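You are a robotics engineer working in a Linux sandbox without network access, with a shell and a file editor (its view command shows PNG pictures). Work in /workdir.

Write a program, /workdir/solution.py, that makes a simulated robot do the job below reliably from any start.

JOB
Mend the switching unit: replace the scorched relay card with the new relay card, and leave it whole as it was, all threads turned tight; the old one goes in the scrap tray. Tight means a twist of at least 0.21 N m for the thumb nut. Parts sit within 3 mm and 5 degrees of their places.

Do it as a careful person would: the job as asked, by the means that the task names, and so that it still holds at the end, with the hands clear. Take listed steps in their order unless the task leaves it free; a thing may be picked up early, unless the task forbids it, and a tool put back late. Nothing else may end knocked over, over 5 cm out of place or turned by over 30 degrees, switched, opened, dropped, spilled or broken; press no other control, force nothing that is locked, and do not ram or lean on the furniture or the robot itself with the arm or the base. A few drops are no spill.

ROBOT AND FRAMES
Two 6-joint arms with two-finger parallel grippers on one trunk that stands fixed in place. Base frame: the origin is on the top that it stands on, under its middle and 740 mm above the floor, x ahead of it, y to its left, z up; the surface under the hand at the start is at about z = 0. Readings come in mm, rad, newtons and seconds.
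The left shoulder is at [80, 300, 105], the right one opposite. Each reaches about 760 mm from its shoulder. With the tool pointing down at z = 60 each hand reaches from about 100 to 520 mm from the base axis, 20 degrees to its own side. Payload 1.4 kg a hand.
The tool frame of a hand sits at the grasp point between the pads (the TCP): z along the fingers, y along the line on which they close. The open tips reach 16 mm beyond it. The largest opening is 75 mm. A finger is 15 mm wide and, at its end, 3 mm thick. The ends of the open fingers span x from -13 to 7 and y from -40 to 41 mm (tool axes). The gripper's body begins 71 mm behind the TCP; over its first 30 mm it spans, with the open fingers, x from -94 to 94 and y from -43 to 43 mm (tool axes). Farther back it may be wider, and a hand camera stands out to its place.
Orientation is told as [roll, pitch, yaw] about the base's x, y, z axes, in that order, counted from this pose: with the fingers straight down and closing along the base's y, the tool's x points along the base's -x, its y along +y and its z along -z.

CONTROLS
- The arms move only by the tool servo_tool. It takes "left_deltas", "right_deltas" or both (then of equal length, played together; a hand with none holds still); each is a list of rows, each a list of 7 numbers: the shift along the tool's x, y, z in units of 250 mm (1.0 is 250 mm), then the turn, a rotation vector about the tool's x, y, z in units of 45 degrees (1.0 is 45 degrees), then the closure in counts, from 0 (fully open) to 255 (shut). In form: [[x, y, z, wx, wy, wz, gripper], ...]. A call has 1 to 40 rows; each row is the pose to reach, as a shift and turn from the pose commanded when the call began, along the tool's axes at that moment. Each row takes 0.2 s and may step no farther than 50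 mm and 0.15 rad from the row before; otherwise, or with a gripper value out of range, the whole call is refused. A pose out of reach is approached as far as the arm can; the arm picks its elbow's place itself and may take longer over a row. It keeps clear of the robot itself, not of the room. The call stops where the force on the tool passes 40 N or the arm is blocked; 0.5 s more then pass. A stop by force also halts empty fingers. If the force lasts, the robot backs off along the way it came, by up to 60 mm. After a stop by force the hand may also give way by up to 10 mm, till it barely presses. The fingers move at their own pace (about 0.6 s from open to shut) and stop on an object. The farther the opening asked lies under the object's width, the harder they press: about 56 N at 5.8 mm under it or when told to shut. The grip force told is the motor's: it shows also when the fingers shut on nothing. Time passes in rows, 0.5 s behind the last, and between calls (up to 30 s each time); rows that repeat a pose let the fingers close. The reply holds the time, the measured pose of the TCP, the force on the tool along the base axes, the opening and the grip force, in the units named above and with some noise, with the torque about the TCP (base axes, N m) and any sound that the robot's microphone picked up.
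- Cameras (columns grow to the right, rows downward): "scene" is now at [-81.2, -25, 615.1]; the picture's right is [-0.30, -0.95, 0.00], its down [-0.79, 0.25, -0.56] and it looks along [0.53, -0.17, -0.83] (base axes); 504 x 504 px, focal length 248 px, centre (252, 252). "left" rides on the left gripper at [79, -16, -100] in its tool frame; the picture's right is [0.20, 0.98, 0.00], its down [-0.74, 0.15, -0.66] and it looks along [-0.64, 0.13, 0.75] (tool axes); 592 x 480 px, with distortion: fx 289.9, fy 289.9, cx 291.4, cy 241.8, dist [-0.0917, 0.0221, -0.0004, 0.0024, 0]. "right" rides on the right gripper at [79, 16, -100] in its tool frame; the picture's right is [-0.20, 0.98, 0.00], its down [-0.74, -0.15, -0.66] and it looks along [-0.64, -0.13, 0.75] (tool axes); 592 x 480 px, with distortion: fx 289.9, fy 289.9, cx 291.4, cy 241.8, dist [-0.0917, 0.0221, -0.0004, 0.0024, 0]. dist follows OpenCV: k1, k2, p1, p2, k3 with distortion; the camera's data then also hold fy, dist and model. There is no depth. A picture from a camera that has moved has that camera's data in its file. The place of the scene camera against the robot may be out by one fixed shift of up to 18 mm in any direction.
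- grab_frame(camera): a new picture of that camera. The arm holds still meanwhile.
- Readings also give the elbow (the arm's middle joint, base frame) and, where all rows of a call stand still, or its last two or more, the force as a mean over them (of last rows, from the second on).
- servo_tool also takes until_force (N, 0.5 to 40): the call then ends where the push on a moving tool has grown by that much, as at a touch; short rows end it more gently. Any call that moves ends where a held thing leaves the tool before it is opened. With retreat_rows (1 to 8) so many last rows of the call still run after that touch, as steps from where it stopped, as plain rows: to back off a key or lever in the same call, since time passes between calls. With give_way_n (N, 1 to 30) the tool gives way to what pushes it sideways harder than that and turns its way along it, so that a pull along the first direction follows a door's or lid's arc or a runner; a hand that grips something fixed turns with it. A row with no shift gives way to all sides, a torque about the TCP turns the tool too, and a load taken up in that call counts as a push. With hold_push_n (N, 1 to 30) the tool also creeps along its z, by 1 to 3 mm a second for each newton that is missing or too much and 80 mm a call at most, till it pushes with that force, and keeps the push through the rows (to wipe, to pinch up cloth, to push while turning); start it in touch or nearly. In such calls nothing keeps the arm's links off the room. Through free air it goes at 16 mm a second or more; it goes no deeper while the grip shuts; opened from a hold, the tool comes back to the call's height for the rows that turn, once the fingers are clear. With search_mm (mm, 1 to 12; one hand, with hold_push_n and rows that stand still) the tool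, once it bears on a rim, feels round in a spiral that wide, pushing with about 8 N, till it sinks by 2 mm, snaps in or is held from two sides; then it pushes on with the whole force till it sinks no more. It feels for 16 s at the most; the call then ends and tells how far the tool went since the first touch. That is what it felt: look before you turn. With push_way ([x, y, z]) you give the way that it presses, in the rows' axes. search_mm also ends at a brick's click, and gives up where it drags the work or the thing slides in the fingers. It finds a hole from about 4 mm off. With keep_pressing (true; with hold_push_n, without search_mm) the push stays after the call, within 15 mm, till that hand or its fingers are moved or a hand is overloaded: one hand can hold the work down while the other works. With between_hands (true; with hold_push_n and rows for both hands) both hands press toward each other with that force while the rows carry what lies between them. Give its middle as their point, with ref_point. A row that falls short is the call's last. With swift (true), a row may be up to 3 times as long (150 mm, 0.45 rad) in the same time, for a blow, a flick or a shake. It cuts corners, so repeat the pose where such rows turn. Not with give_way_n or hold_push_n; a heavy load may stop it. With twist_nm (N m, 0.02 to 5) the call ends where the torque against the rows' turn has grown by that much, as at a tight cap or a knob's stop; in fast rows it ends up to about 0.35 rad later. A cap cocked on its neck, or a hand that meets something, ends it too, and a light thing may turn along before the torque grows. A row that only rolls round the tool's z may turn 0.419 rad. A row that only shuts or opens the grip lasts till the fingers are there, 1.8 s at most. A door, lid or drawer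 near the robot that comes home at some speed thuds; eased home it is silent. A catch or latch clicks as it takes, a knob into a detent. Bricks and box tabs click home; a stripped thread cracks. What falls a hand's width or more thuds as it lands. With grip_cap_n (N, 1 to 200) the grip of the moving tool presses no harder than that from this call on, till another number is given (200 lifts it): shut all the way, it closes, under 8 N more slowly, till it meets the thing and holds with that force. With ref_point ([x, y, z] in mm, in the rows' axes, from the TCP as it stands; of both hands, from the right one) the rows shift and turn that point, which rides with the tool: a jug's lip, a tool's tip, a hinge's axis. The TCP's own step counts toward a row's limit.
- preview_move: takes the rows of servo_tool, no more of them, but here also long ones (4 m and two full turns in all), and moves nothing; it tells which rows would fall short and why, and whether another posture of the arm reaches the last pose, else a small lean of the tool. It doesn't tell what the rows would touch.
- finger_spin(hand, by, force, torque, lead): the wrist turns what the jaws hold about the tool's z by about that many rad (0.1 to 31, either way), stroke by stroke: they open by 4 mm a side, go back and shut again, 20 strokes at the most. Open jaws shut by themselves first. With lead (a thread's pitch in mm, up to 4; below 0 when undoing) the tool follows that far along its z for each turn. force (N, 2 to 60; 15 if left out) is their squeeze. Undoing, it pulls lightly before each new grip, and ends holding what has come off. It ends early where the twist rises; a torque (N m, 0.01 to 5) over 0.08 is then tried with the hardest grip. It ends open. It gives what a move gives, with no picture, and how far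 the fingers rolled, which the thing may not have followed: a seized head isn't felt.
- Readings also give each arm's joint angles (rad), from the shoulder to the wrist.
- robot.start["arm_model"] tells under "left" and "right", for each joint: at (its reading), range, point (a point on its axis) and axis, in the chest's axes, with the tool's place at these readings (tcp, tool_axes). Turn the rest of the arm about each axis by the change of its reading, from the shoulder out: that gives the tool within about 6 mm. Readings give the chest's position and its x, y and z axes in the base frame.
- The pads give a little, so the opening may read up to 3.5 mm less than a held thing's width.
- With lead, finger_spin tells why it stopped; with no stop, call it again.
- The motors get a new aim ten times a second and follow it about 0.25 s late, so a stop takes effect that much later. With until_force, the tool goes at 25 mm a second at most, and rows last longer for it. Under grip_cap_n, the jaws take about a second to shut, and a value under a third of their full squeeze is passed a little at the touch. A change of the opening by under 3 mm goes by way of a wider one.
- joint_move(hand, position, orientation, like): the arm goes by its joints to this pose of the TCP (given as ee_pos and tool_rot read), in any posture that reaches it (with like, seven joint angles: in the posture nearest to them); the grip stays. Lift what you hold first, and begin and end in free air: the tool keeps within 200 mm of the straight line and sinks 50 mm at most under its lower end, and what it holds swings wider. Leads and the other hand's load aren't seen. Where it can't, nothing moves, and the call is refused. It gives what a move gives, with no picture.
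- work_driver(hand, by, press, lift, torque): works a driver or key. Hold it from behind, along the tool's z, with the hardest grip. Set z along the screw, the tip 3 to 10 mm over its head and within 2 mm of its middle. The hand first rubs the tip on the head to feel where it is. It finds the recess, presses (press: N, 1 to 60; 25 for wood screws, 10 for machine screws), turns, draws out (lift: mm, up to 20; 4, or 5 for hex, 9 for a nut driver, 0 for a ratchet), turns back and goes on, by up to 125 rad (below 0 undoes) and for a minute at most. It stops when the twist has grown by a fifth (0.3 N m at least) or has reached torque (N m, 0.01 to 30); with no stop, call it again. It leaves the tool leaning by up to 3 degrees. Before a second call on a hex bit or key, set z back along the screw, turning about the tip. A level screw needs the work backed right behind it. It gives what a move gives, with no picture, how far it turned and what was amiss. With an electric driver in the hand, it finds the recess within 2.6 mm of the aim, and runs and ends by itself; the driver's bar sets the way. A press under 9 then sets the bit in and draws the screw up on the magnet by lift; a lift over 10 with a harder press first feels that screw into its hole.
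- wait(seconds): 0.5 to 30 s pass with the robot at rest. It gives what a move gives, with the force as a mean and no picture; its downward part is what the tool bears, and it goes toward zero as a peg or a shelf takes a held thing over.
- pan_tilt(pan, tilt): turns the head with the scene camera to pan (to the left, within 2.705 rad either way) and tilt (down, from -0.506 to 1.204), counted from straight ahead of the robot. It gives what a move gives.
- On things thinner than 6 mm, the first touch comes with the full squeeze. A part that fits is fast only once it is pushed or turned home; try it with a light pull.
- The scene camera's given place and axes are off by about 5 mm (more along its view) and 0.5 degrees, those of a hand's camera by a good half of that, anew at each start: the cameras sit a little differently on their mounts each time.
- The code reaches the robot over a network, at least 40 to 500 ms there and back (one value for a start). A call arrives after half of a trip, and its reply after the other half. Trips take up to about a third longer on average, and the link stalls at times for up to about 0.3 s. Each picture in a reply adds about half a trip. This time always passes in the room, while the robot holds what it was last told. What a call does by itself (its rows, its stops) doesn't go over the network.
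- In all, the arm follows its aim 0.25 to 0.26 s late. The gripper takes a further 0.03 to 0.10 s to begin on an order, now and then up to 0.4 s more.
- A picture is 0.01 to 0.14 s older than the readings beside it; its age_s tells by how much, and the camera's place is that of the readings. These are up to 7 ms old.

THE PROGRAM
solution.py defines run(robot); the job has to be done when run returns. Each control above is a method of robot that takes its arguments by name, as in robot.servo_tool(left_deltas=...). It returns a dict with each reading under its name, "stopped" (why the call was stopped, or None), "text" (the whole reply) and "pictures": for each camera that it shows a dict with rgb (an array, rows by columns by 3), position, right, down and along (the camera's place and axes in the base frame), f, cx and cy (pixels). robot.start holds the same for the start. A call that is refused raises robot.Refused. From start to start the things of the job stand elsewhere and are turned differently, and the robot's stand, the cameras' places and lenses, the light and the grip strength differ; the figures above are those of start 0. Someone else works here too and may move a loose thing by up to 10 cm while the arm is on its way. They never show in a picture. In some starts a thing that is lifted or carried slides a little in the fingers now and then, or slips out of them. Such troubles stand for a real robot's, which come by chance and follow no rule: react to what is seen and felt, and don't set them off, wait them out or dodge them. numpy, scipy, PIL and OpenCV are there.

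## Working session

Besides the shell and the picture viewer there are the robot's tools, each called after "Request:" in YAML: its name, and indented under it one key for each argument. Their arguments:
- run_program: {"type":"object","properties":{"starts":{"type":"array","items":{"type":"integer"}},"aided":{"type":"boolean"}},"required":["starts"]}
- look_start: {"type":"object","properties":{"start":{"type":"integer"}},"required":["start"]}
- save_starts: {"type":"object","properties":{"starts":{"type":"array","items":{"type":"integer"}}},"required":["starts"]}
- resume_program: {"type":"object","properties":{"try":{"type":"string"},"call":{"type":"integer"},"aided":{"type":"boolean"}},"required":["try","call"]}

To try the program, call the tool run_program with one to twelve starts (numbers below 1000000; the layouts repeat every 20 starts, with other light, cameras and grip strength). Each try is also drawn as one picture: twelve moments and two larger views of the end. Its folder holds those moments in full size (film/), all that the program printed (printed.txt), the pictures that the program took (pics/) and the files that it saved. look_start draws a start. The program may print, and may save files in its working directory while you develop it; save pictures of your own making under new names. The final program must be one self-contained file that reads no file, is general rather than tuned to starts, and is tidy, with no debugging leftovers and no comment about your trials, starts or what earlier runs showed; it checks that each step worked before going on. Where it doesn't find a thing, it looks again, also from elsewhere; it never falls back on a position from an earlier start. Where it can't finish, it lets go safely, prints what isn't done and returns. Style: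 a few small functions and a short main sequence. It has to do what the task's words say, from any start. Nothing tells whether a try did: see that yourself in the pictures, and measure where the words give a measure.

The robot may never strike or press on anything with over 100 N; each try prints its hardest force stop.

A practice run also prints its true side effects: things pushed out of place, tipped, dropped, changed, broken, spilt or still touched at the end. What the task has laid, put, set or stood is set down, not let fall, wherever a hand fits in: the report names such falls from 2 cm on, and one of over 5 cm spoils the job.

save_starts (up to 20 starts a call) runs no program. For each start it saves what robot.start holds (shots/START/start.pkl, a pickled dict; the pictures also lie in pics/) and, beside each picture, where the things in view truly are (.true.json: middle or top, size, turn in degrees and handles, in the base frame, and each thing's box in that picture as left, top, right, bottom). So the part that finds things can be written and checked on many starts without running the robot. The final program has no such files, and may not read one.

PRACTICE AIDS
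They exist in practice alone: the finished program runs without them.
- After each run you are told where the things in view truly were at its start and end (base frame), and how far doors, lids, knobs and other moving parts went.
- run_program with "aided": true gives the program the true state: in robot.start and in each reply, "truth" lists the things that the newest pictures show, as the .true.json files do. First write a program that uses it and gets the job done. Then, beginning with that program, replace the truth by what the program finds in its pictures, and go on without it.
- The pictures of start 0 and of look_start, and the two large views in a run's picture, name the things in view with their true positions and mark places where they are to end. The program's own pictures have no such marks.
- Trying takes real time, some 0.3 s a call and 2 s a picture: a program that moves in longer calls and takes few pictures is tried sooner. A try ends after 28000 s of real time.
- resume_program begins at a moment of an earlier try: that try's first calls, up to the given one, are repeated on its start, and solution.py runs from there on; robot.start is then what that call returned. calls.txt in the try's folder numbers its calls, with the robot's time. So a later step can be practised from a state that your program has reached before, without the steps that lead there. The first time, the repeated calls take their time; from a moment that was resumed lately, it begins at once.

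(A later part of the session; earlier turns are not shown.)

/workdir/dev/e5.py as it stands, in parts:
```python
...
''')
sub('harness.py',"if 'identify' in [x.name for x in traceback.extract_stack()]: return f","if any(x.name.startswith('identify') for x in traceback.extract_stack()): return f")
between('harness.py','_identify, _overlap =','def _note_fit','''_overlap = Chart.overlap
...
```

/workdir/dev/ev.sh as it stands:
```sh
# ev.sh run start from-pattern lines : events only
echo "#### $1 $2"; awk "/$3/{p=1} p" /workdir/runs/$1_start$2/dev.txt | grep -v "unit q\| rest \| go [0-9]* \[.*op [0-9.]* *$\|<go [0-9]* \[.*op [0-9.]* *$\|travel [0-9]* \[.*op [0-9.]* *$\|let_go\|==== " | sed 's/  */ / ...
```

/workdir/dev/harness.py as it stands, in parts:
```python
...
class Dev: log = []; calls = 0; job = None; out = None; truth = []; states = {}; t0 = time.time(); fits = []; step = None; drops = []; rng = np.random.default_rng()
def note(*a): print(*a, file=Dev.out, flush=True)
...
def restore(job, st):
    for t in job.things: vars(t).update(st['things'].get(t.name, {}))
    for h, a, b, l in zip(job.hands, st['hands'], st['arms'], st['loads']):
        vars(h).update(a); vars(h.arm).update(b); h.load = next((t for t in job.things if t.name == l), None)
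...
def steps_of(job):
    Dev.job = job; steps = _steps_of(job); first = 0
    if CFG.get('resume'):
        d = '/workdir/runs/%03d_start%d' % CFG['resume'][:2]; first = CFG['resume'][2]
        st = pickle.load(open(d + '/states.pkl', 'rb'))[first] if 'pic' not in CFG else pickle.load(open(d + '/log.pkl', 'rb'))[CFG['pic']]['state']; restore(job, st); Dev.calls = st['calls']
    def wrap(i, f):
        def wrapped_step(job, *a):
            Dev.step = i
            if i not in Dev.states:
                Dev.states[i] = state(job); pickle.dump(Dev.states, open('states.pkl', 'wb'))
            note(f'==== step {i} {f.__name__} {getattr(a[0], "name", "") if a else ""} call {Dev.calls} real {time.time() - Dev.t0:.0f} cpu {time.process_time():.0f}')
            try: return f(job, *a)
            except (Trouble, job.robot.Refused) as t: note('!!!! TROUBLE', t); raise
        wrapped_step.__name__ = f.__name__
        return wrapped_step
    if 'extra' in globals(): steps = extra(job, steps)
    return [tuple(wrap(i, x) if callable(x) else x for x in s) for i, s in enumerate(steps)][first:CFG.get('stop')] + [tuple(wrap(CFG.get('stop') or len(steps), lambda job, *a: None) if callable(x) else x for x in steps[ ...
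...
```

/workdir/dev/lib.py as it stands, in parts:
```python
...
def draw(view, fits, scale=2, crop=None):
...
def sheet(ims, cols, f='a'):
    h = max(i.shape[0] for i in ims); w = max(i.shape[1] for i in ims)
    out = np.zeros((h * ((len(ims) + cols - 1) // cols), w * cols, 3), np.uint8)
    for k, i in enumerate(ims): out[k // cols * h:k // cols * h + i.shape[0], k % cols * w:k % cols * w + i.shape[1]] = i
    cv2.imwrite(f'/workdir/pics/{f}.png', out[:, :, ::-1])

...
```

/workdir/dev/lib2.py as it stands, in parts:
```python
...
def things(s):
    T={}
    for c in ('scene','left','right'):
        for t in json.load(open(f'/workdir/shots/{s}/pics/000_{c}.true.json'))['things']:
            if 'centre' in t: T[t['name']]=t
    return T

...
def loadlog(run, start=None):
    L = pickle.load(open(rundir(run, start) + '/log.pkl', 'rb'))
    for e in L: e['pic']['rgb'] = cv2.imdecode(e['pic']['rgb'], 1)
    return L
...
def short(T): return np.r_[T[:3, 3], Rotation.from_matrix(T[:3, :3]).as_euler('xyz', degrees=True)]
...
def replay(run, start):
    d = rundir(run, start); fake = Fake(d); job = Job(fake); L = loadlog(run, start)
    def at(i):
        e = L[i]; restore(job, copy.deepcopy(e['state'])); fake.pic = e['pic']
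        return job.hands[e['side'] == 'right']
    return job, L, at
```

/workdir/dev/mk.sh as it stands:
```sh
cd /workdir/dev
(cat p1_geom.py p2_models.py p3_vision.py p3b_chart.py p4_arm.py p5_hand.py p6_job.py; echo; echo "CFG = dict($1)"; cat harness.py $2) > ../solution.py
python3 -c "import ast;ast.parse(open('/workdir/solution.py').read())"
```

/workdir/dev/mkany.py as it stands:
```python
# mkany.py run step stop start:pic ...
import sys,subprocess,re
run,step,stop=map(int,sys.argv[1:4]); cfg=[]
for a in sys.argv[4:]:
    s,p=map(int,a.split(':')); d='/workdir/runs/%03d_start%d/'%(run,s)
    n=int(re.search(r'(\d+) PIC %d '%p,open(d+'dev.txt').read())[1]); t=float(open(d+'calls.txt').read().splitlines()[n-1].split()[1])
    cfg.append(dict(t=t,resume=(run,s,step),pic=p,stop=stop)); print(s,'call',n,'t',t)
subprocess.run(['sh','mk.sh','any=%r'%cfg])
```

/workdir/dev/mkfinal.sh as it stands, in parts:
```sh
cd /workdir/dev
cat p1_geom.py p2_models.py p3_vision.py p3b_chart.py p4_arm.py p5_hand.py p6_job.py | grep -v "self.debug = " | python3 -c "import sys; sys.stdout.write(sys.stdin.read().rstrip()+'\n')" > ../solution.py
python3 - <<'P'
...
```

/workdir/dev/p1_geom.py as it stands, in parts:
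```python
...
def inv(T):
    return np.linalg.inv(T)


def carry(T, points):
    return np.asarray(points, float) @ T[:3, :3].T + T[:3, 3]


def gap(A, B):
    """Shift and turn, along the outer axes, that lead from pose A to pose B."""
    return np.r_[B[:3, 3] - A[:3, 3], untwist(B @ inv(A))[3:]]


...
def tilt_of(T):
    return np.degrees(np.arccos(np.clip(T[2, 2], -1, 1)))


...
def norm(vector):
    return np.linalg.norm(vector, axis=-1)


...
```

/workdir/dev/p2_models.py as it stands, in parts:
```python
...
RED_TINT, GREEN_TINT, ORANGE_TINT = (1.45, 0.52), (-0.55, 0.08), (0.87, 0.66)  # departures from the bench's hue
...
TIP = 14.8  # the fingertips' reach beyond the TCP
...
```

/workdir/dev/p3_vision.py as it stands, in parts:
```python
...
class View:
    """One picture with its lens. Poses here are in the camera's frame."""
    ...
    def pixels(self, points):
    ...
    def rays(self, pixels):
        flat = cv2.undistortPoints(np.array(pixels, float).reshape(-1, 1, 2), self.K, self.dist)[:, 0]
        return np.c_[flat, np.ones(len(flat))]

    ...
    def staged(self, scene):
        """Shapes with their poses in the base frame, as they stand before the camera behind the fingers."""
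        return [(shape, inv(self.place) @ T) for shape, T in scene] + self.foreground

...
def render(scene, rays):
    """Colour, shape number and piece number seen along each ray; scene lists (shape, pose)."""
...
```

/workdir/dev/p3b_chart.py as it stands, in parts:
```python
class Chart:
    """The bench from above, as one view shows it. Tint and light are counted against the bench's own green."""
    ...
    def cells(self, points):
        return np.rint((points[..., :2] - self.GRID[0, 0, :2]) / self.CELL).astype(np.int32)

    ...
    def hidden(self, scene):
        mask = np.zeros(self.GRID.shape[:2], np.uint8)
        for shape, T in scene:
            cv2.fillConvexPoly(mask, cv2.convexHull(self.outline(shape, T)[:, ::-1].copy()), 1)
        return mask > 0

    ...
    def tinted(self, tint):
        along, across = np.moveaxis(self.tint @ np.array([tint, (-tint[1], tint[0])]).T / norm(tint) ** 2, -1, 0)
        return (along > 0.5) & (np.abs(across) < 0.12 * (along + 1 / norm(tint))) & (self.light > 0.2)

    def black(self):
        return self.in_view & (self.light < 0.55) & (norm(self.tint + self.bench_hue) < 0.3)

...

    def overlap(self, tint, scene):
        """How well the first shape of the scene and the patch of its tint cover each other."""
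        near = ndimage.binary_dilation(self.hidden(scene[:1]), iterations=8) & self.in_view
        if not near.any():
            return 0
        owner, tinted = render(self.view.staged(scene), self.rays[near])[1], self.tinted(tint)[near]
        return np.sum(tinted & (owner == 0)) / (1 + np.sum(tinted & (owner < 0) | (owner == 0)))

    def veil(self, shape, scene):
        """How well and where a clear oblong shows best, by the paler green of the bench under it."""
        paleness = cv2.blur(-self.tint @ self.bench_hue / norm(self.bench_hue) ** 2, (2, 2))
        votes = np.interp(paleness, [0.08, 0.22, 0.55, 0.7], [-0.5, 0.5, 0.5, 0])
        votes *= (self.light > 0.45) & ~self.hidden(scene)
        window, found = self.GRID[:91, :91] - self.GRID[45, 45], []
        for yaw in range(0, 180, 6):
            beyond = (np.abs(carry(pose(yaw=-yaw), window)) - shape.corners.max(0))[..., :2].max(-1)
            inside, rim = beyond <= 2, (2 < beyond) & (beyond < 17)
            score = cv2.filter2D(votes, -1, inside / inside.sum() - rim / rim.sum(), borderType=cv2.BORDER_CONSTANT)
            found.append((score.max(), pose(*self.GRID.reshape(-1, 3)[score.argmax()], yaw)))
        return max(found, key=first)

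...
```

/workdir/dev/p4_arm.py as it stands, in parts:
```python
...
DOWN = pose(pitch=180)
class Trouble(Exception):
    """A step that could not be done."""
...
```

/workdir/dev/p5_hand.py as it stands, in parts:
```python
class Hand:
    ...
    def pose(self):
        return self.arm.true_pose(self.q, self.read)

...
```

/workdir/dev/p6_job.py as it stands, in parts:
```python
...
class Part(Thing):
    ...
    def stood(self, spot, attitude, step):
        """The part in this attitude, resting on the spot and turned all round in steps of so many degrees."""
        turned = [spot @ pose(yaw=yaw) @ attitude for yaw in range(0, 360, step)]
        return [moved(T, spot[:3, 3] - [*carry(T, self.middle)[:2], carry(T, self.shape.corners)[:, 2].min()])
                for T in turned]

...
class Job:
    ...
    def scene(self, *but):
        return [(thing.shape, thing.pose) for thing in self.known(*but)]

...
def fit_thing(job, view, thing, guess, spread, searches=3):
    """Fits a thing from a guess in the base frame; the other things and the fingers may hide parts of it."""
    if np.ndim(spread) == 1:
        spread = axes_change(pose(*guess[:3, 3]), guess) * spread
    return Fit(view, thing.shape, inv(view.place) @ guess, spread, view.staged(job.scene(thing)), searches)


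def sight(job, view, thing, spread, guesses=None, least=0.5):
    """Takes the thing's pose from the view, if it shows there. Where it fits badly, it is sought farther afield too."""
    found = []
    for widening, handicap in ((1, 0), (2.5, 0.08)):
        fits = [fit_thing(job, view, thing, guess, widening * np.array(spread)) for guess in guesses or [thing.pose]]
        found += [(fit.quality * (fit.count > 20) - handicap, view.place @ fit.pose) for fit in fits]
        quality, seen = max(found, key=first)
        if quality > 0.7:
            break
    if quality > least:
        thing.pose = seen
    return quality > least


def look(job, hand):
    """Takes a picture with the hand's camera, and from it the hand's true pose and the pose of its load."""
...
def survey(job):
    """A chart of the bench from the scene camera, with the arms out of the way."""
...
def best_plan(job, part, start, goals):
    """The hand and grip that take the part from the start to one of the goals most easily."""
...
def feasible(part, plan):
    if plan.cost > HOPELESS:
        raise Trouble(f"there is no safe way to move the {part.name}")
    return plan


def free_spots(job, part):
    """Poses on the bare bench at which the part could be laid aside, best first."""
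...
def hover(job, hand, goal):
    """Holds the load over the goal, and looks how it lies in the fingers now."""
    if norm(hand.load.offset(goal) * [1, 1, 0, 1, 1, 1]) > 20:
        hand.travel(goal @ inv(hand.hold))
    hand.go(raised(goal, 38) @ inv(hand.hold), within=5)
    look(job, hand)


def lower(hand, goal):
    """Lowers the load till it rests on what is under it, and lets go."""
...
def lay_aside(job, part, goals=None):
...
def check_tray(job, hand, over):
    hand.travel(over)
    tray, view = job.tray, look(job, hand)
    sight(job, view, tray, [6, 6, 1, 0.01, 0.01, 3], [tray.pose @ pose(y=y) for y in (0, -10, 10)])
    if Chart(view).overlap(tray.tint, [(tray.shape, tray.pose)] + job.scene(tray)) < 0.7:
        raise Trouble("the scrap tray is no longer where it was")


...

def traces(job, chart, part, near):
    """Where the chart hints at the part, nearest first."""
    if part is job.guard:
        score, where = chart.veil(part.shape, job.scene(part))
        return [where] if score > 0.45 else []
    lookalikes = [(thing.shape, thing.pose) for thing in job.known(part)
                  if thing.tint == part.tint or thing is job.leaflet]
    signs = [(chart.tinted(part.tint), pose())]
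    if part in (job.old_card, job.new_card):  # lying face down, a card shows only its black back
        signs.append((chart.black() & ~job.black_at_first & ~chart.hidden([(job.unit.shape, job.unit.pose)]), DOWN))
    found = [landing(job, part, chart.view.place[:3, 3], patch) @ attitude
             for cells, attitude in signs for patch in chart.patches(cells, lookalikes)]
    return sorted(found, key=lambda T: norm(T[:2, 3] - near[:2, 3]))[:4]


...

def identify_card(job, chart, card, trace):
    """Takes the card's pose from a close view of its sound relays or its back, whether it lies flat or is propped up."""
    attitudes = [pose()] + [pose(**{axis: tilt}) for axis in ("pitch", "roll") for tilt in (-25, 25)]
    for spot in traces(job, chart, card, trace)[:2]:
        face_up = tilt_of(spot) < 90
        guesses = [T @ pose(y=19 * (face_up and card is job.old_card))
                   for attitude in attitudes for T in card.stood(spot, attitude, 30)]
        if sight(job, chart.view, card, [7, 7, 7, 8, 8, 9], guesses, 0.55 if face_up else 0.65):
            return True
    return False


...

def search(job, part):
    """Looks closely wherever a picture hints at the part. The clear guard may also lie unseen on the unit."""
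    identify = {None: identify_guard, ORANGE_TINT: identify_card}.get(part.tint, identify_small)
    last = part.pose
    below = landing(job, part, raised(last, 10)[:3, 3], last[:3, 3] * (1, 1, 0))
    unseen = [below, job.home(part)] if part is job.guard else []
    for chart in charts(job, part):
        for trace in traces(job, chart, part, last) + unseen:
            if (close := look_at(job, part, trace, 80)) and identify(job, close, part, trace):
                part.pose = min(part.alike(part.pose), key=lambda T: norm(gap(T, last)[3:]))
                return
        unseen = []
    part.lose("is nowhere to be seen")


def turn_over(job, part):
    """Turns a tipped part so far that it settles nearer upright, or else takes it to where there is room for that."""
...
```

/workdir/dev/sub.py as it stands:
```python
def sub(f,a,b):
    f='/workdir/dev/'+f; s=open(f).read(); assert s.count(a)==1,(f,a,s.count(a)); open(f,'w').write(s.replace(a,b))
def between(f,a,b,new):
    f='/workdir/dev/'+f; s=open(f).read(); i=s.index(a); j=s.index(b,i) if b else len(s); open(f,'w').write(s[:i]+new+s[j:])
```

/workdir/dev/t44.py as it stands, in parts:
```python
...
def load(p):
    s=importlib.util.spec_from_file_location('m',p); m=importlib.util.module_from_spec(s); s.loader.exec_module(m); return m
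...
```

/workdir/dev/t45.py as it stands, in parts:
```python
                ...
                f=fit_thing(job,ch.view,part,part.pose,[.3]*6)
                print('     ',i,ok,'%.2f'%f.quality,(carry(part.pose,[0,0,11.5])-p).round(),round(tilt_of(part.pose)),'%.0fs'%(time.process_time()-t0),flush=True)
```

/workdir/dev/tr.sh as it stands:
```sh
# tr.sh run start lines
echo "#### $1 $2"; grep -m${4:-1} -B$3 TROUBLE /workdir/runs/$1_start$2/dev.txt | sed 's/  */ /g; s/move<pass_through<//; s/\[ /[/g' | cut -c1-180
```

```bash
cd /workdir/dev; cat > e11.py <<'E'
from sub import *
f='p3b_chart.py'
between(f,"    def overlap(self","    def veil(",'''    def overlap(self, cells, scene):
        """How well the first shape of the scene and a patch of these cells cover each other."""
        near = ndimage.binary_dilation(self.hidden(scene[:1]), iterations=8) & self.in_view
        if not near.any():
            return 0
        owner, marked = render(self.view.staged(scene), self.rays[near])[1], cells[near]
        return np.sum(marked & (owner == 0)) / (1 + np.sum(marked & (owner < 0) | (owner == 0)))

''')
f='p6_job.py'
sub(f,"""    tray, view = job.tray, look(job, hand)
    sight(job, view, tray,""","""    tray, chart = job.tray, Chart(look(job, hand))
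    sight(job, chart.view, tray,""")
sub(f,"if Chart(view).overlap(tray.tint,","if chart.overlap(chart.tinted(tray.tint),")
sub(f,"def traces(job",'''def card_back(job, chart):
    """The cells that may show the black back of a card that lies face down."""
    return chart.black() & ~job.black_at_first & ~chart.hidden([(job.unit.shape, job.unit.pose)])


def traces(job''')
between(f,"    signs = [(chart.tinted","    found = [landing",'''    signs = [(chart.tinted(part.tint), pose())] + [(card_back(job, chart), DOWN)] * (part.tint == ORANGE_TINT)
''')
between(f,"def identify_card","def search(",'''def match(job, chart, part, cells, guesses, spread, least):
    """Takes the part's pose from the guess that best fits both the edges in the view and these cells."""
    found = []
    for guess in guesses:
        fit = fit_thing(job, chart.view, part, guess, spread)
        overlap = chart.overlap(cells, [(part.shape, chart.view.place @ fit.pose)] + job.scene(part))
        if min(fit.quality, overlap) > least:
            found.append((fit.quality + overlap, chart.view.place @ fit.pose))
    if found:
        part.pose = max(found, key=first)[1]
    return bool(found)


def identify_card(job, chart, card, trace):
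    """Takes the card's pose from a close view of its sound relays or of its back, lying flat or propped up."""
    def fits(spot):
        attitudes = [pose()] + [pose(**{axis: tilt}) for axis in ("pitch", "roll") for tilt in (-25, 25)]
        guesses = [T for attitude in attitudes for T in card.stood(spot, attitude, 30)]
        if tilt_of(spot) > 90:
            return match(job, chart, card, card_back(job, chart), guesses, [10, 10, 7, 8, 8, 10], 0.65)
        guesses = [T @ pose(y=19 * (card is job.old_card)) for T in guesses]
        return sight(job, chart.view, card, [7, 7, 7, 8, 8, 9], guesses, 0.55)

    spots = [spot for spot in traces(job, chart, card, trace) if norm(gap(spot, trace)[:2]) < 70]
    return any(fits(spot) for spot in sorted(spots, key=lambda spot: tilt_of(spot) > 90))


def identify_small(job, chart, part, trace):
    """Takes the pose of a nut or a plug from a close view of its colour, whichever way up it lies."""
    attitudes = [pose(pitch=tilt) for tilt in (0, 30, 90, 180)] + [pose(roll=90)]
    guesses = [T for spot in traces(job, chart, part, trace)[:1]
               for attitude in attitudes for T in part.stood(spot, attitude, 30)]
    return match(job, chart, part, chart.tinted(part.tint), guesses, [5, 5, 2.5, 3, 3, 10], 0.5)


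''')
E
python3 e11.py && sh mkfinal.sh; sed -i "s/round(tilt_of(part.pose)),/round(tilt_of(part.pose)),'ov%.2f'%ch.overlap(card_back(job,ch),[(part.shape,part.pose)]+job.scene(part)),/; s/print(s,i,name\[:3\],'true',p.round(),t\['tilt'\],'traces',.*/print(s,i,t['tilt'])/" t45.py
(timeout 560 python3 t45.py 30 152 154 155 156  > o0 2>&1 &  timeout 560 python3 t45.py 30 157 160 153 158 161 162 > o1 2>&1; wait); cat o0 o1 | sed 's/  */ /g'
```

```text
once: ['run']
1499 lines; longest 120 ; over 120: 0 ; longest fn [(19, 'screw_on'), (20, '__init__'), (20, 'solve'), (21, '__init__')]
152 43 180
 46 False 0.00 [-35. -12. 107.] 1 ov0.15 24s
 48 False 0.01 [-35. -12. 107.] 1 ov0.19 22s
154 43 174
 45 True 0.87 [-0. 1. -2.] 174 ov0.88 11s
 47 True 0.87 [-1. 1. -3.] 175 ov0.90 11s
155 43 144
 49 True 0.97 [ 0. 1. -2.] 143 ov0.93 9s
156 43 24
 48 True 0.67 [ 1. -0. -1.] 24 ov0.17 22s
 49 True 0.75 [ 6. 4. -7.] 23 ov0.23 22s
157 43 38
 44 True 0.74 [ 1. 0. -0.] 36 ov0.14 13s
 48 True 0.78 [-1. 0. -1.] 36 ov0.25 12s
160 43 4
 44 False 0.05 [ 2. -59. 104.] 1 ov0.00 33s
 45 True 0.82 [ 1. -0. 1.] 5 ov0.05 11s
153 51 10
 52 True 0.87 [-0. 0. -0.] 8 ov0.01 12s
158 49 20
 50 True 0.94 [ 0. 1. -1.] 19 ov0.02 12s
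161 43 18
 44 True 0.81 [ 1. 1. -1.] 18 ov0.25 11s
162 43 8
 44 True 0.74 [ 1. -1. -1.] 8 ov0.21 11s
```

```bash
cd /workdir/dev; cat > t46.py <<'E'
from lib2 import *
job,L,at=replay(30,152); ims=[]; part=job.old_card
job.black_at_first=ndimage.binary_dilation(Chart(View(L[0]['pic'])).black(),iterations=2)
p=np.array([331.,-228,11])
for i in (46,48):
    h=at(i); ch=Chart(look(job,h)); cells=card_back(job,ch); print([short(T).round() for T in traces(job,ch,part,pose(*p))][:2])
    fits=[fit_thing(job,ch.view,part,T,[5,5,2,2,2,10]) for T in part.stood(pose(*p[:2]),DOWN,30)]
    f=max(fits,key=lambda f:f.quality); print(f.quality,ch.overlap(cells,[(part.shape,ch.view.place@f.pose)]+job.scene(part)),short(ch.view.place@f.pose))
    im=draw(ch.view,[f],1,None)
    for u,v in ch.view.pixels(ch.rays[cells]).astype(int): im[v,u]=(255,255,0)
    c=ch.view.pixels(carry(inv(ch.view.place),[p]))[0].clip((130,110),(460,370)).astype(int)
    ims.append(cv2.resize(im[c[1]-110:c[1]+110,c[0]-130:c[0]+130],None,fx=1.6,fy=1.6))
sheet(ims,2)
E
python3 t46.py
```

```text
[array([ 333., -229.,    0., -180.,    0., -167.]), array([ 379., -181.,    0., -180.,    0., -167.])]
0.3199906697540465 0.7979924717691342 [ 330.65 -227.45   22.91 -179.97   -0.05 -163.31]
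[array([ 333., -229.,    0., -180.,    0., -167.]), array([ 379., -180.,    0., -180.,    0., -167.])]
0.28247827058648595 0.8010335917312662 [ 332.24 -227.5    23.3  -179.96    0.05 -160.12]
```

View /workdir/pics/a.png

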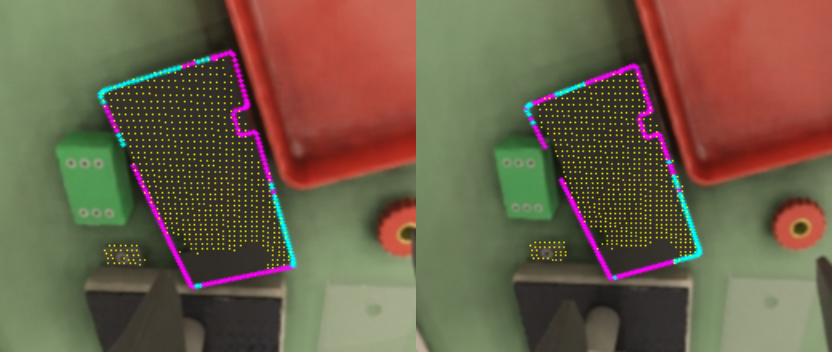

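```bash
cd /workdir/dev; cat > e12.py <<'E'
from sub import *
f='p6_job.py'
sub(f,"def match(job, chart, part, cells, guesses, spread, least):","def match(job, chart, part, cells, guesses, spread, least=0.5):")
sub(f,"if min(fit.quality, overlap) > least:","if fit.quality > least and overlap > 1 - least:")
sub(f,"[10, 10, 7, 8, 8, 10], 0.65)","[10, 10, 7, 8, 8, 10], 0.3)")
sub(f,"""    if quality > least:
        thing.pose = seen
    return quality > least
""","""    if tilt_of(seen) > 135:  # the dark edges of a card's back fade into the shade
        least /= 2
    if quality > least:
        thing.pose = seen
    return quality > least
""")
f='harness.py'
sub(f,"restore(job, st); Dev.calls = st['calls']","restore(job, st); Dev.calls = st['calls']\n        pic = pickle.load(open(d + '/log.pkl', 'rb'))[0]['pic']; job.black_at_first = ndimage.binary_dilation(Chart(View({**pic, 'rgb': cv2.imdecode(pic['rgb'], 1)})).black(), iterations=2)")
E
python3 e12.py; python3 mkany.py 30 9 10 152:43 154:43 155:43
```

```text
152 call 242 t 432.0
154 call 243 t 466.0
155 call 244 t 532.4
```

Request:
resume_program:
  try: "030_start152"
  call: 242
  aided: true

```text
start 152: the program ran to its end; ended at 492 s after 30 calls; force stops 0; side effects: none; picture: runs/041_start152/film.png
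truly, at the start (base frame, mm): relay card middle [330.0, 309.0, 17.0], turned 151.0 degrees; clear guard middle [338.0, -42.0, 68.0], turned -90.0 degrees; link plug middle [338.0, 10.0, 50.0], turned -90.0 degrees; thumb nut middle [338.0, 56.0, 79.0], turned -90.0 degrees; link plug middle [338.0, -94.0, 50.0], turned -90.0 degrees; thumb nut middle [338.0, -140.0, 79.0], turned -90.0 degrees; scorched relay card middle [338.0, -42.0, 41.0], turned -90.0 degrees; scrap tray top [259.0, -326.0, 4.0], turned -73.0 degrees; scrap tray middle [259.0, -326.0, 15.0], turned -73.0 degrees; leaflet middle [574.0, -87.0, 133.0], turned -87.0 degrees
truly, at the end (base frame, mm): relay card middle [330.0, 309.0, 17.0], turned 151.0 degrees; clear guard middle [231.0, -48.0, 4.0], turned -90.0 degrees; link plug middle [292.0, 132.0, 13.0], turned -90.0 degrees; thumb nut middle [230.0, 119.0, 8.0], turned 51.0 degrees; link plug middle [372.0, -228.0, 13.0], turned -90.0 degrees; thumb nut middle [224.0, -204.0, 8.0], turned 34.0 degrees; scorched relay card middle [256.0, -330.0, 15.0], turned 108.0 degrees; scrap tray top [256.0, -329.0, 4.0], turned -71.0 degrees; scrap tray middle [256.0, -329.0, 15.0], turned -71.0 degrees
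The switching unit is mended.
calls 272 pics 10 real 268 cpu 25 last step 10
```

Request:
resume_program:
  try: "030_start154"
  call: 243
  aided: true

```text
start 154: the program ran to its end; ended at 579 s after 49 calls; force stops 0; side effects: none; picture: runs/042_start154/film.png
truly, at the start (base frame, mm): relay card middle [350.0, 271.0, 17.0], turned -9.0 degrees; clear guard middle [288.0, 58.0, 68.0], turned -90.0 degrees; link plug middle [288.0, 110.0, 50.0], turned -90.0 degrees; thumb nut middle [288.0, 156.0, 79.0], turned -90.0 degrees; link plug middle [288.0, 6.0, 50.0], turned -90.0 degrees; thumb nut middle [288.0, -40.0, 79.0], turned -90.0 degrees; scorched relay card middle [288.0, 58.0, 41.0], turned -90.0 degrees; scrap tray top [220.0, -243.0, 4.0], turned -95.0 degrees; scrap tray middle [220.0, -243.0, 15.0], turned -95.0 degrees; leaflet middle [509.0, -3.0, 133.0], turned -89.0 degrees
truly, at the end (base frame, mm): relay card middle [350.0, 271.0, 17.0], turned -9.0 degrees; clear guard middle [174.0, 63.0, 4.0], turned -90.0 degrees; link plug middle [197.0, 232.0, 13.0], turned -90.0 degrees; thumb nut middle [250.0, 231.0, 8.0], turned 32.0 degrees; link plug middle [304.0, -119.0, 13.0], turned -142.0 degrees; thumb nut middle [209.0, -126.0, 8.0], turned 36.0 degrees; scorched relay card middle [223.0, -244.0, 15.0], turned 85.0 degrees; scrap tray top [223.0, -243.0, 4.0], turned -95.0 degrees; scrap tray middle [223.0, -243.0, 15.0], turned -95.0 degrees; leaflet middle [509.0, -3.0, 133.0], turned -89.0 degrees
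Mishap: the scorched relay card slipped out of the fingers.
The switching unit is mended.
calls 292 pics 16 real 304 cpu 39 last step 10
```

Request:
resume_program:
  try: "030_start155"
  call: 244
  aided: true

```text
start 155: the program ran to its end; ended at 703 s after 54 calls; force stops 0; side effects: none; picture: runs/043_start155/film.png
truly, at the start (base frame, mm): relay card middle [392.0, 357.0, 18.0], turned -166.0 degrees; clear guard middle [338.0, 58.0, 68.0], turned -90.0 degrees; link plug middle [338.0, 110.0, 50.0], turned -90.0 degrees; thumb nut middle [338.0, 156.0, 79.0], turned -90.0 degrees; link plug middle [338.0, 6.0, 50.0], turned -90.0 degrees; thumb nut middle [338.0, -40.0, 79.0], turned -90.0 degrees; scorched relay card middle [338.0, 58.0, 41.0], turned -90.0 degrees; scrap tray top [211.0, -208.0, 4.0], turned -93.0 degrees; scrap tray middle [211.0, -208.0, 15.0], turned -93.0 degrees; leaflet middle [571.0, 67.0, 133.0], turned -73.0 degrees
truly, at the end (base frame, mm): relay card middle [392.0, 357.0, 18.0], turned -166.0 degrees; clear guard middle [220.0, 61.0, 4.0], turned -90.0 degrees; link plug middle [281.0, 229.0, 13.0], turned -90.0 degrees; thumb nut middle [228.0, 229.0, 8.0], turned 33.0 degrees; link plug middle [410.0, -118.0, 13.0], turned -90.0 degrees; thumb nut middle [338.0, -118.0, 8.0], turned -98.0 degrees; scorched relay card middle [213.0, -259.0, 15.0], turned -91.0 degrees; scrap tray top [214.0, -257.0, 4.0], turned -91.0 degrees; scrap tray middle [214.0, -257.0, 15.0], turned -91.0 degrees
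Mishap: the right hand did not get hold of the scorched relay card.
The switching unit is mended.
calls 298 pics 15 real 326 cpu 47 last step 10
```

```bash
cd /workdir/dev; python3 - <<'E'
from lib2 import *
for r,s in ((30,155),(43,155),(42,154),(41,152)):
    last=None
    for i,e in enumerate(loadlog(r,s)):
        t=next((t['centre'] for t in e['truth'] or [] if t['name']=='scrap tray' and 'centre' in t),last)
        if t!=last: print(r,s,i,e['tag'][:40],t)
        last=t
E
for a in "042 154" "043 155"; do sh ev.sh $a "step 9" 100 | grep "plan\|jaws\|TROUBLE\|stopped\|####" | cut -c1-130; done;  sh tr.sh 042 154 7 | cut -c1-130 | grep -v "unit q"; sh tr.sh 043 155 9 | cut -c1-130 | grep -v "unit q\|let_go"
```

```text
30 155 0 survey<charts<locate<find [211.0, -208.0, 15.0]
30 155 42 survey<charts<locate<find [210.0, -210.0, 15.0]
43 155 0 survey<charts<<genexpr><find [210.0, -210.0, 15.0]
43 155 5 survey<charts<<genexpr><find [213.0, -259.0, 15.0]
43 155 10 look<take_hold<pick<scrap [214.0, -257.0, 15.0]
42 154 0 survey<charts<<genexpr><find [220.0, -245.0, 15.0]
42 154 6 survey<charts<<genexpr><find [223.0, -243.0, 15.0]
41 152 0 survey<charts<<genexpr><find [256.0, -329.0, 15.0]
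#### 042 154
 plan scorched relay card 12.8 right [0 0 -3.8 180 0 -90 ] [229.7 -242.7 27.2 -180 0 -3.9]
258 t510 R jaws<take_hold<pick 1 [173.9 -101.8 26.9 -0.4 -5.5 -12.7] op 53.1 
261 t518 R travel 25 [228.6 -236.1 131.6 -0.9 -0.5 81.8] op 0.1 thud stopped in row 25 (right hand): the held thing left the tool;
!!!! TROUBLE the scorched relay card slipped out of the fingers
 plan scorched relay card 10.8 right [2 0 25.8 0 0 -90 ] [232.6 -240.3 4 0 0 175.4]
278 t559 R jaws<take_hold<pick 1 [253.9 -209.2 27.5 0.4 -0.1 83.8] op 27.1 
286 t570 R move<lower<set_down 7 [230.3 -233.6 31.5 0.2 3.5 84.3] op 27.1 stopped in row 6 (right hand): the force on the tool cha
#### 043 155
 plan scorched relay card 65.6 right [0 0 -3.8 -180 0 90 ] [213.4 -229.2 27.2 180 0 177.3]
263 t602 R jaws<take_hold<pick 1 [197.1 -86.1 37 -35.6 -9.6 44.6] op 0.0 
!!!! TROUBLE the right hand did not get hold of the scorched relay card
 plan scorched relay card 50.7 right [0 31.7 -3.1 180 18 90 ] [216.3 -279.6 27.2 180 0 179.4]
283 t672 R jaws<take_hold<pick 1 [263 -154.2 32.4 -25.8 -16.2 16.2] op 54.5 
292 t691 R move<lower<set_down 7 [218.4 -237.4 34.4 -2.7 -20.4 94.8] op 54.1 stopped in row 5 (right hand): the force on the tool 
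#### 042 154
257 t509 R go 1 [174.3 -101.9 26.9 -0.4 -5.5 -12.9] F [-2.0, -1.1, -0.6] Mz -0.06 op 72.1 
258 t510 R jaws<take_hold<pick 1 [173.9 -101.8 26.9 -0.4 -5.5 -12.7] F [-1.0, -0.1, 0.3] Mz 0.03 op 53.1 
259 PIC 5 right look<take_hold<pick<scrap
 scorched relay card q0.77 n125 [-125.4 -169.1 24.5 -174.4 -0.4 -102.1] d [-1. 0.2 0.3 0.1 0.1 0.1] err [-0.3 0.6 -1.1] true yaw 7
260 t513 R go 4 [174.5 -102.1 42.9 -0.7 -5.3 -12.7] F [-0.4, -0.5, -2.6] Mz 0.0 op 53.1 
261 t518 R travel 25 [228.6 -236.1 131.6 -0.9 -0.5 81.8] F [1.3, 2.5, 2.1] Mz -0.05 op 0.1 thud stopped in row 25 (right hand): th
!!!! TROUBLE the scorched relay card slipped out of the fingers
#### 043 155
259 PIC 4 right look<reach_round<take_hold<pick
 scorched relay card q0.87 n122 [-145.5 -130.5 31.3 168.3 34.6 127.2] d [0. 3.7 -0.4 0.1 0.3 0.2] err [1.2 -0.2 -1. ] true yaw -46
260 t597 R go 6 [195.5 -83.6 36.3 -35.6 -9.7 44.1] F [-1.1, -0.8, 5.7] Mz 0.02 op 74.6 
261 t598 R go 1 [196.7 -83.6 36.3 -35.5 -9.5 44.4] F [-2.2, 6.6, 3.7] Mz -0.05 op 74.7 
262 t600 R go 1 [196.3 -84.2 36.1 -35.1 -9.8 44. ] F [-0.4, 3.7, 4.4] Mz 0.01 op 75.2 
263 t602 R jaws<take_hold<pick 1 [197.1 -86.1 37. -35.6 -9.6 44.6] F [-0.1, 1.9, 1.5] Mz 0.05 op 0.0 
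!!!! TROUBLE the right hand did not get hold of the scorched relay card
```

```bash
cd /workdir/dev; cat > x_flip.py <<'E'

def extra(job, steps):
    def upset(job, part):
        if Dev.drops == ['done']: return
        lay_aside(job, part); survey(job)
        keep = globals()['grips_on']
        globals()['grips_on'] = lambda job, p: [(0, h, pose(0, y, 4, yaw, lean) @ DOWN @ pose(z=-TIP), 54.4) for y in (-38, 38) for yaw in (-90, 90) for lean in (-36, 36) for h in job.hands]
        try:
            goals = [g for w in (-108, 108) for spot in list(free_spots(job, part))[:30:3] for g in part.stood(spot, part.pose @ pose(roll=w), 45)]
            plan = best_plan(job, part, part.pose, goals); note('upset plan', plan.cost)
        finally: globals()['grips_on'] = keep
        take_hold(job, part, feasible(part, plan)); hover(job, plan.hand, plan.goal); lower(plan.hand, plan.goal)
        part.lost = True; Dev.drops = ['done']
    return steps[:10] + [('upset', upset, job.new_card)] + steps[10:]
E
sh mk.sh "stop=12" x_flip.py; cat > t47.py <<'E'
from lib2 import *
for s in (201,204,207,211):
    job,L,at=replay(39,s); i=[k for k,e in enumerate(L) if e['side']=='scene'][-1]; at(i)
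    for x in job.hands: x.resting=True
    survey(job); part=job.new_card; part.pose=part.stood(pose(*job.things[3].pose[:2,3]) if s else pose(),DOWN,70)[s%5]
    def take_hold(job,part,plan): print(s,round(plan.cost),plan.hand.side,'from',short(part.pose).round(),'to',short(plan.goal).round(),'tool tilt',round(tilt_of(part.pose@plan.grip@DOWN)),round(tilt_of(plan.goal@plan.grip@DOWN)),'%.0fs'%(time.process_time()-t0)); part.pose=plan.goal; raise Trouble('ok')
    for _ in range(2):
        t0=time.process_time()
        try: tilt_of(part.pose)>100 and turn_over(job,part)
        except Trouble as t: str(t)=='ok' or print(s,t)
E
python3 t47.py
```

```text
Traceback (most recent call last):
  File "/workdir/dev/t47.py", line 9, in <module>
    try: tilt_of(part.pose)>100 and turn_over(job,part)
                                    ~~~~~~~~~^^^^^^^^^^
  File "/workdir/dev/p6_job.py", line 623, in turn_over
    take_hold(job, part, feasible(part, plan))
    ~~~~~~~~~^^^^^^^^^^^^^^^^^^^^^^^^^^^^^^^^^
  File "/workdir/dev/p6_job.py", line 394, in take_hold
    reach_round(job, part, plan)
    ~~~~~~~~~~~^^^^^^^^^^^^^^^^^
  File "/workdir/dev/p6_job.py", line 382, in reach_round
    hand.travel(over)
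    ~~~~~~~~~~~^^^^^^
  File "/workdir/dev/p5_hand.py", line 114, in travel
    self.pass_through(raised(self.pose, level - self.pose[2, 3]), self.aloft(target))
    ~~~~~~~~~~~~~~~~~^^^^^^^^^^^^^^^^^^^^^^^^^^^^^^^^^^^^^^^^^^^^^^^^^^^^^^^^^^^^^^^^
  File "/workdir/dev/p5_hand.py", line 92, in pass_through
    if self.move(*targets, pace=pace) or norm(gap(self.pose, targets[-1])[:3]) > 25:
       ~~~~~~~~~^^^^^^^^^^^^^^^^^^^^^
  File "/workdir/dev/p5_hand.py", line 79, in move
    return self.play(self.trail[1:], **options)
           ~~~~~~~~~^^^^^^^^^^^^^^^^^^^^^^^^^^^
  File "/workdir/dev/p5_hand.py", line 60, in play
    self.reply = self.robot.servo_tool(**{f"{self.side}_deltas": deltas}, **options)
                 ^^^^^^^^^^^^^^^^^^^^^
AttributeError: 'Fake' object has no attribute 'servo_tool'
```

```bash
cd /workdir/dev; sed -i "s/if e\['side'\]=='scene'\]\[-1\]/if e['side']=='scene' and 'find' in e['tag']][-1]/; s/^    for _ in range(2):/    import lib2; lib2.take_hold=take_hold\n    for _ in range(2):/" t47.py; timeout 550 python3 t47.py | sed 's/  */ /g'
```

```text
201 11 left from [ 391. 290. 23. -180. 0. -110.] to [129. 69. 48. 72. 0. -20.] tool tilt 36 72 8s
204 2 left from [309. 244. 23. 180. 0. 100.] to [408. 252. 23. 180. 0. 100.] tool tilt 0 0 181s
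204 16 left from [408. 252. 23. 180. 0. 100.] to [403. 244. 48. -72. 0. -35.] tool tilt 36 72 6s
207 43 left from [307. 450. 23. 180. 0. -40.] to [150. 67. 48. 72. 0. -39.] tool tilt 36 72 6s
211 35 left from [ 213. 120. 23. -180. 0. -110.] to [363. 351. 48. 72. 0. 159.] tool tilt 36 72 6s
```

Request:
run_program:
  starts: [201,204,207,211,218]
  aided: true

```text
start 201: the program ran to its end; ended at 884 s after 390 calls; force stops 0; side effects: none; picture: runs/044_start201/film.png
truly, at the start (base frame, mm): relay card middle [403.0, 280.0, 17.0], turned -56.0 degrees; clear guard middle [338.0, 8.0, 68.0], turned -90.0 degrees; link plug middle [338.0, 60.0, 50.0], turned -90.0 degrees; thumb nut middle [338.0, 106.0, 79.0], turned -90.0 degrees; link plug middle [338.0, -44.0, 50.0], turned -90.0 degrees; thumb nut middle [338.0, -90.0, 79.0], turned -90.0 degrees; scorched relay card middle [338.0, 8.0, 41.0], turned -90.0 degrees; scrap tray top [200.0, -209.0, 4.0], turned -98.0 degrees; scrap tray middle [200.0, -209.0, 15.0], turned -98.0 degrees; leaflet middle [577.0, -123.0, 133.0], turned -97.0 degrees
truly, at the end (base frame, mm): relay card middle [338.0, 8.0, 41.0], turned -90.0 degrees; clear guard middle [224.0, 31.0, 4.0], turned -90.0 degrees; link plug middle [295.0, 186.0, 13.0], turned -90.0 degrees; thumb nut middle [242.0, 197.0, 8.0], turned 47.0 degrees; link plug middle [410.0, -176.0, 13.0], turned -90.0 degrees; thumb nut middle [338.0, -176.0, 8.0], turned -55.0 degrees; scorched relay card middle [199.0, -209.0, 15.0], turned -98.0 degrees; scrap tray top [200.0, -209.0, 4.0], turned -98.0 degrees; scrap tray middle [200.0, -209.0, 15.0], turned -98.0 degrees; leaflet middle [577.0, -123.0, 133.0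], turned -97.0 degrees
Mishap: the left hand was held up on its way.
Mishap: the new relay card is no longer where it was.
Mishap: there is no safe way to move the new relay card.
Mishap: the left hand did not get hold of the new relay card.
The switching unit is mended.
calls 390 pics 86 real 928 cpu 392 last step 12

start 204: the program ran to its end; ended at 1237 s after 470 calls; force stops 1, the hardest at 40 N; side effects: none; picture: runs/044_start204/film.png
truly, at the start (base frame, mm): relay card middle [296.0, 238.0, 13.0], turned 103.0 degrees; clear guard middle [238.0, -92.0, 68.0], turned -90.0 degrees; link plug middle [238.0, -40.0, 50.0], turned -90.0 degrees; thumb nut middle [238.0, 6.0, 79.0], turned -90.0 degrees; link plug middle [238.0, -144.0, 50.0], turned -90.0 degrees; thumb nut middle [238.0, -190.0, 79.0], turned -90.0 degrees; scorched relay card middle [238.0, -92.0, 41.0], turned -90.0 degrees; scrap tray middle [191.0, -411.0, 15.0], turned -92.0 degrees; leaflet middle [448.0, -72.0, 133.0], turned -100.0 degrees
truly, at the end (base frame, mm): relay card middle [370.0, 230.0, 17.0], turned 63.0 degrees; clear guard middle [135.0, 83.0, 4.0], turned -90.0 degrees; link plug middle [315.0, 83.0, 13.0], turned -90.0 degrees; thumb nut middle [201.0, 83.0, 8.0], turned 35.0 degrees; link plug middle [231.0, -276.0, 13.0], turned -90.0 degrees; thumb nut middle [307.0, -312.0, 8.0], turned -159.0 degrees; scorched relay card middle [191.0, -411.0, 15.0], turned -92.0 degrees; scrap tray top [191.0, -411.0, 4.0], turned -92.0 degrees; scrap tray middle [191.0, -411.0, 15.0], turned -92.0 degrees; leaflet middle [448.0, -72.0, 133.0], turned -100.0 degrees
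Mishap: the new relay card slipped out of the fingers.
Mishap: the new relay card is no longer where it was.
Mishap: the new relay card slipped out of the fingers.
Mishap: the left hand did not get hold of the new relay card.
Mishap: there is no safe way to move the new relay card.
Mishap: there is no safe way to move the new relay card.
Mishap: the left hand was held up on its way.
Mishap: there is no safe way to move the new relay card.
Mishap: there is no safe way to move the new relay card.
Mishap: there is no safe way to move the new relay card.
Mishap: there is no safe way to move the new relay card.
Not done: putting in the new relay card; finding the unit, the tray and the new card
calls 470 pics 109 real 1461 cpu 799 last step 11

start 207: the program ran to its end; ended at 631 s after 342 calls; force stops 0; side effects: su card is still touched; picture: runs/044_start207/film.png
truly, at the start (base frame, mm): relay card middle [299.0, 432.0, 17.0], turned -144.0 degrees; clear guard middle [338.0, 108.0, 68.0], turned -90.0 degrees; link plug middle [338.0, 160.0, 50.0], turned -90.0 degrees; thumb nut middle [338.0, 206.0, 79.0], turned -90.0 degrees; link plug middle [338.0, 56.0, 50.0], turned -90.0 degrees; thumb nut middle [338.0, 10.0, 79.0], turned -90.0 degrees; scorched relay card middle [338.0, 108.0, 41.0], turned -90.0 degrees; scrap tray top [332.0, -217.0, 4.0], turned -97.0 degrees; scrap tray middle [332.0, -217.0, 15.0], turned -97.0 degrees; leaflet middle [545.0, 100.0, 133.0], turned -85.0 degrees
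truly, at the end (base frame, mm): relay card middle [152.0, 5.0, 154.0], turned -85.0 degrees; clear guard middle [220.0, 112.0, 4.0], turned -91.0 degrees; link plug middle [222.0, 352.0, 13.0], turned -90.0 degrees; link plug middle [292.0, -83.0, 13.0], turned -90.0 degrees; thumb nut middle [225.0, -56.0, 8.0], turned 21.0 degrees; scorched relay card middle [334.0, -223.0, 15.0], turned -98.0 degrees; scrap tray top [332.0, -216.0, 4.0], turned -97.0 degrees; scrap tray middle [332.0, -216.0, 15.0], turned -97.0 degrees; leaflet middle [545.0, 100.0, 133.0], turned -85.0 degrees
Mishap: there is no safe way to move the new relay card.
Mishap: the left hand was held up on its way.
Mishap: there is no safe way to move the new relay card.
Mishap: there is no safe way to move the new relay card.
Mishap: there is no safe way to move the new relay card.
Mishap: there is no safe way to move the new relay card.
Mishap: there is no safe way to move the new relay card.
Mishap: there is no safe way to move the new relay card.
Mishap: there is no safe way to move the new relay card.
Mishap: there is no safe way to move the new relay card.
Mishap: there is no safe way to move the new relay card.
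Mishap: there is no safe way to move the new relay card.
Mishap: there is no safe way to move the new relay card.
Mishap: there is no safe way to move the new relay card.
Mishap: there is no safe way to move the new relay card.
Mishap: there is no safe way to move the new relay card.
Mishap: there is no safe way to move the new relay card.
Not done: putting in the new relay card; finding the unit, the tray and the new card; clearing the hands
calls 342 pics 68 real 459 cpu 102 last step 11

start 211: the program ran to its end; ended at 1796 s after 586 calls; force stops 0; side effects: none; picture: runs/044_start211/film.png
truly, at the start (base frame, mm): relay card middle [206.0, 112.0, 18.0], turned -163.0 degrees; clear guard middle [238.0, -92.0, 68.0], turned -90.0 degrees; link plug middle [238.0, -40.0, 50.0], turned -90.0 degrees; thumb nut middle [238.0, 6.0, 79.0], turned -90.0 degrees; link plug middle [238.0, -144.0, 50.0], turned -90.0 degrees; thumb nut middle [238.0, -190.0, 79.0], turned -90.0 degrees; scorched relay card middle [238.0, -92.0, 41.0], turned -90.0 degrees; scrap tray top [309.0, -384.0, 4.0], turned -71.0 degrees; scrap tray middle [309.0, -384.0, 15.0], turned -71.0 degrees; leaflet middle [476.0, -29.0, 133.0], turned -75.0 degrees
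truly, at the end (base frame, mm): relay card middle [374.0, -256.0, 17.0], turned 117.0 degrees; clear guard middle [137.0, -99.0, 4.0], turned -90.0 degrees; link plug middle [349.0, -99.0, 13.0], turned -90.0 degrees; thumb nut middle [330.0, 208.0, 8.0], turned 95.0 degrees; link plug middle [257.0, -270.0, 13.0], turned -120.0 degrees; thumb nut middle [358.0, -185.0, 8.0], turned 36.0 degrees; scorched relay card middle [310.0, -386.0, 15.0], turned 108.0 degrees; scrap tray top [309.0, -384.0, 4.0], turned -71.0 degrees; scrap tray middle [309.0, -384.0, 15.0], turned -71.0 degrees; leaflet middle [476.0, -29.0, 133.0], turned -75.0 degrees
Mishap: the new relay card does not lie right between the fingers.
Mishap: there is no safe way to move the new relay card.
Mishap: there is no safe way to move the new relay card.
Mishap: there is no safe way to move the new relay card.
Mishap: the new relay card is nowhere to be seen.
Mishap: there is no safe way to move the new relay card.
Mishap: there is no safe way to move the new relay card.
Mishap: there is no safe way to move the new relay card.
Mishap: the new relay card is nowhere to be seen.
Not done: putting in the new relay card; finding the unit, the tray and the new card
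calls 586 pics 149 real 1555 cpu 710 last step 11

start 218: the program ran to its end; ended at 612 s after 357 calls; force stops 0; side effects: none; picture: runs/044_start218/film.png
truly, at the start (base frame, mm): relay card middle [330.0, 134.0, 13.0], turned -32.0 degrees; clear guard middle [288.0, -42.0, 68.0], turned -90.0 degrees; link plug middle [288.0, 10.0, 50.0], turned -90.0 degrees; thumb nut middle [288.0, 56.0, 79.0], turned -90.0 degrees; link plug middle [288.0, -94.0, 50.0], turned -90.0 degrees; thumb nut middle [288.0, -140.0, 79.0], turned -90.0 degrees; scorched relay card middle [288.0, -42.0, 41.0], turned -90.0 degrees; scrap tray top [300.0, -322.0, 4.0], turned -84.0 degrees; scrap tray middle [300.0, -322.0, 15.0], turned -84.0 degrees; leaflet middle [530.0, -123.0, 133.0], turned -92.0 degrees
truly, at the end (base frame, mm): relay card middle [288.0, -43.0, 41.0], turned -90.0 degrees; clear guard middle [174.0, -44.0, 4.0], turned -90.0 degrees; link plug middle [397.0, 5.0, 13.0], turned -90.0 degrees; thumb nut middle [218.0, 137.0, 8.0], turned 65.0 degrees; link plug middle [396.0, -94.0, 13.0], turned -90.0 degrees; thumb nut middle [216.0, -213.0, 8.0], turned 37.0 degrees; scorched relay card middle [299.0, -322.0, 15.0], turned -84.0 degrees; scrap tray top [300.0, -322.0, 4.0], turned -84.0 degrees; scrap tray middle [300.0, -322.0, 15.0], turned -84.0 degrees; leaflet middle [530.0, -123.0, 133.0], turned -92.0 degrees
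The switching unit is mended.
calls 357 pics 72 real 432 cpu 82 last step 12
```

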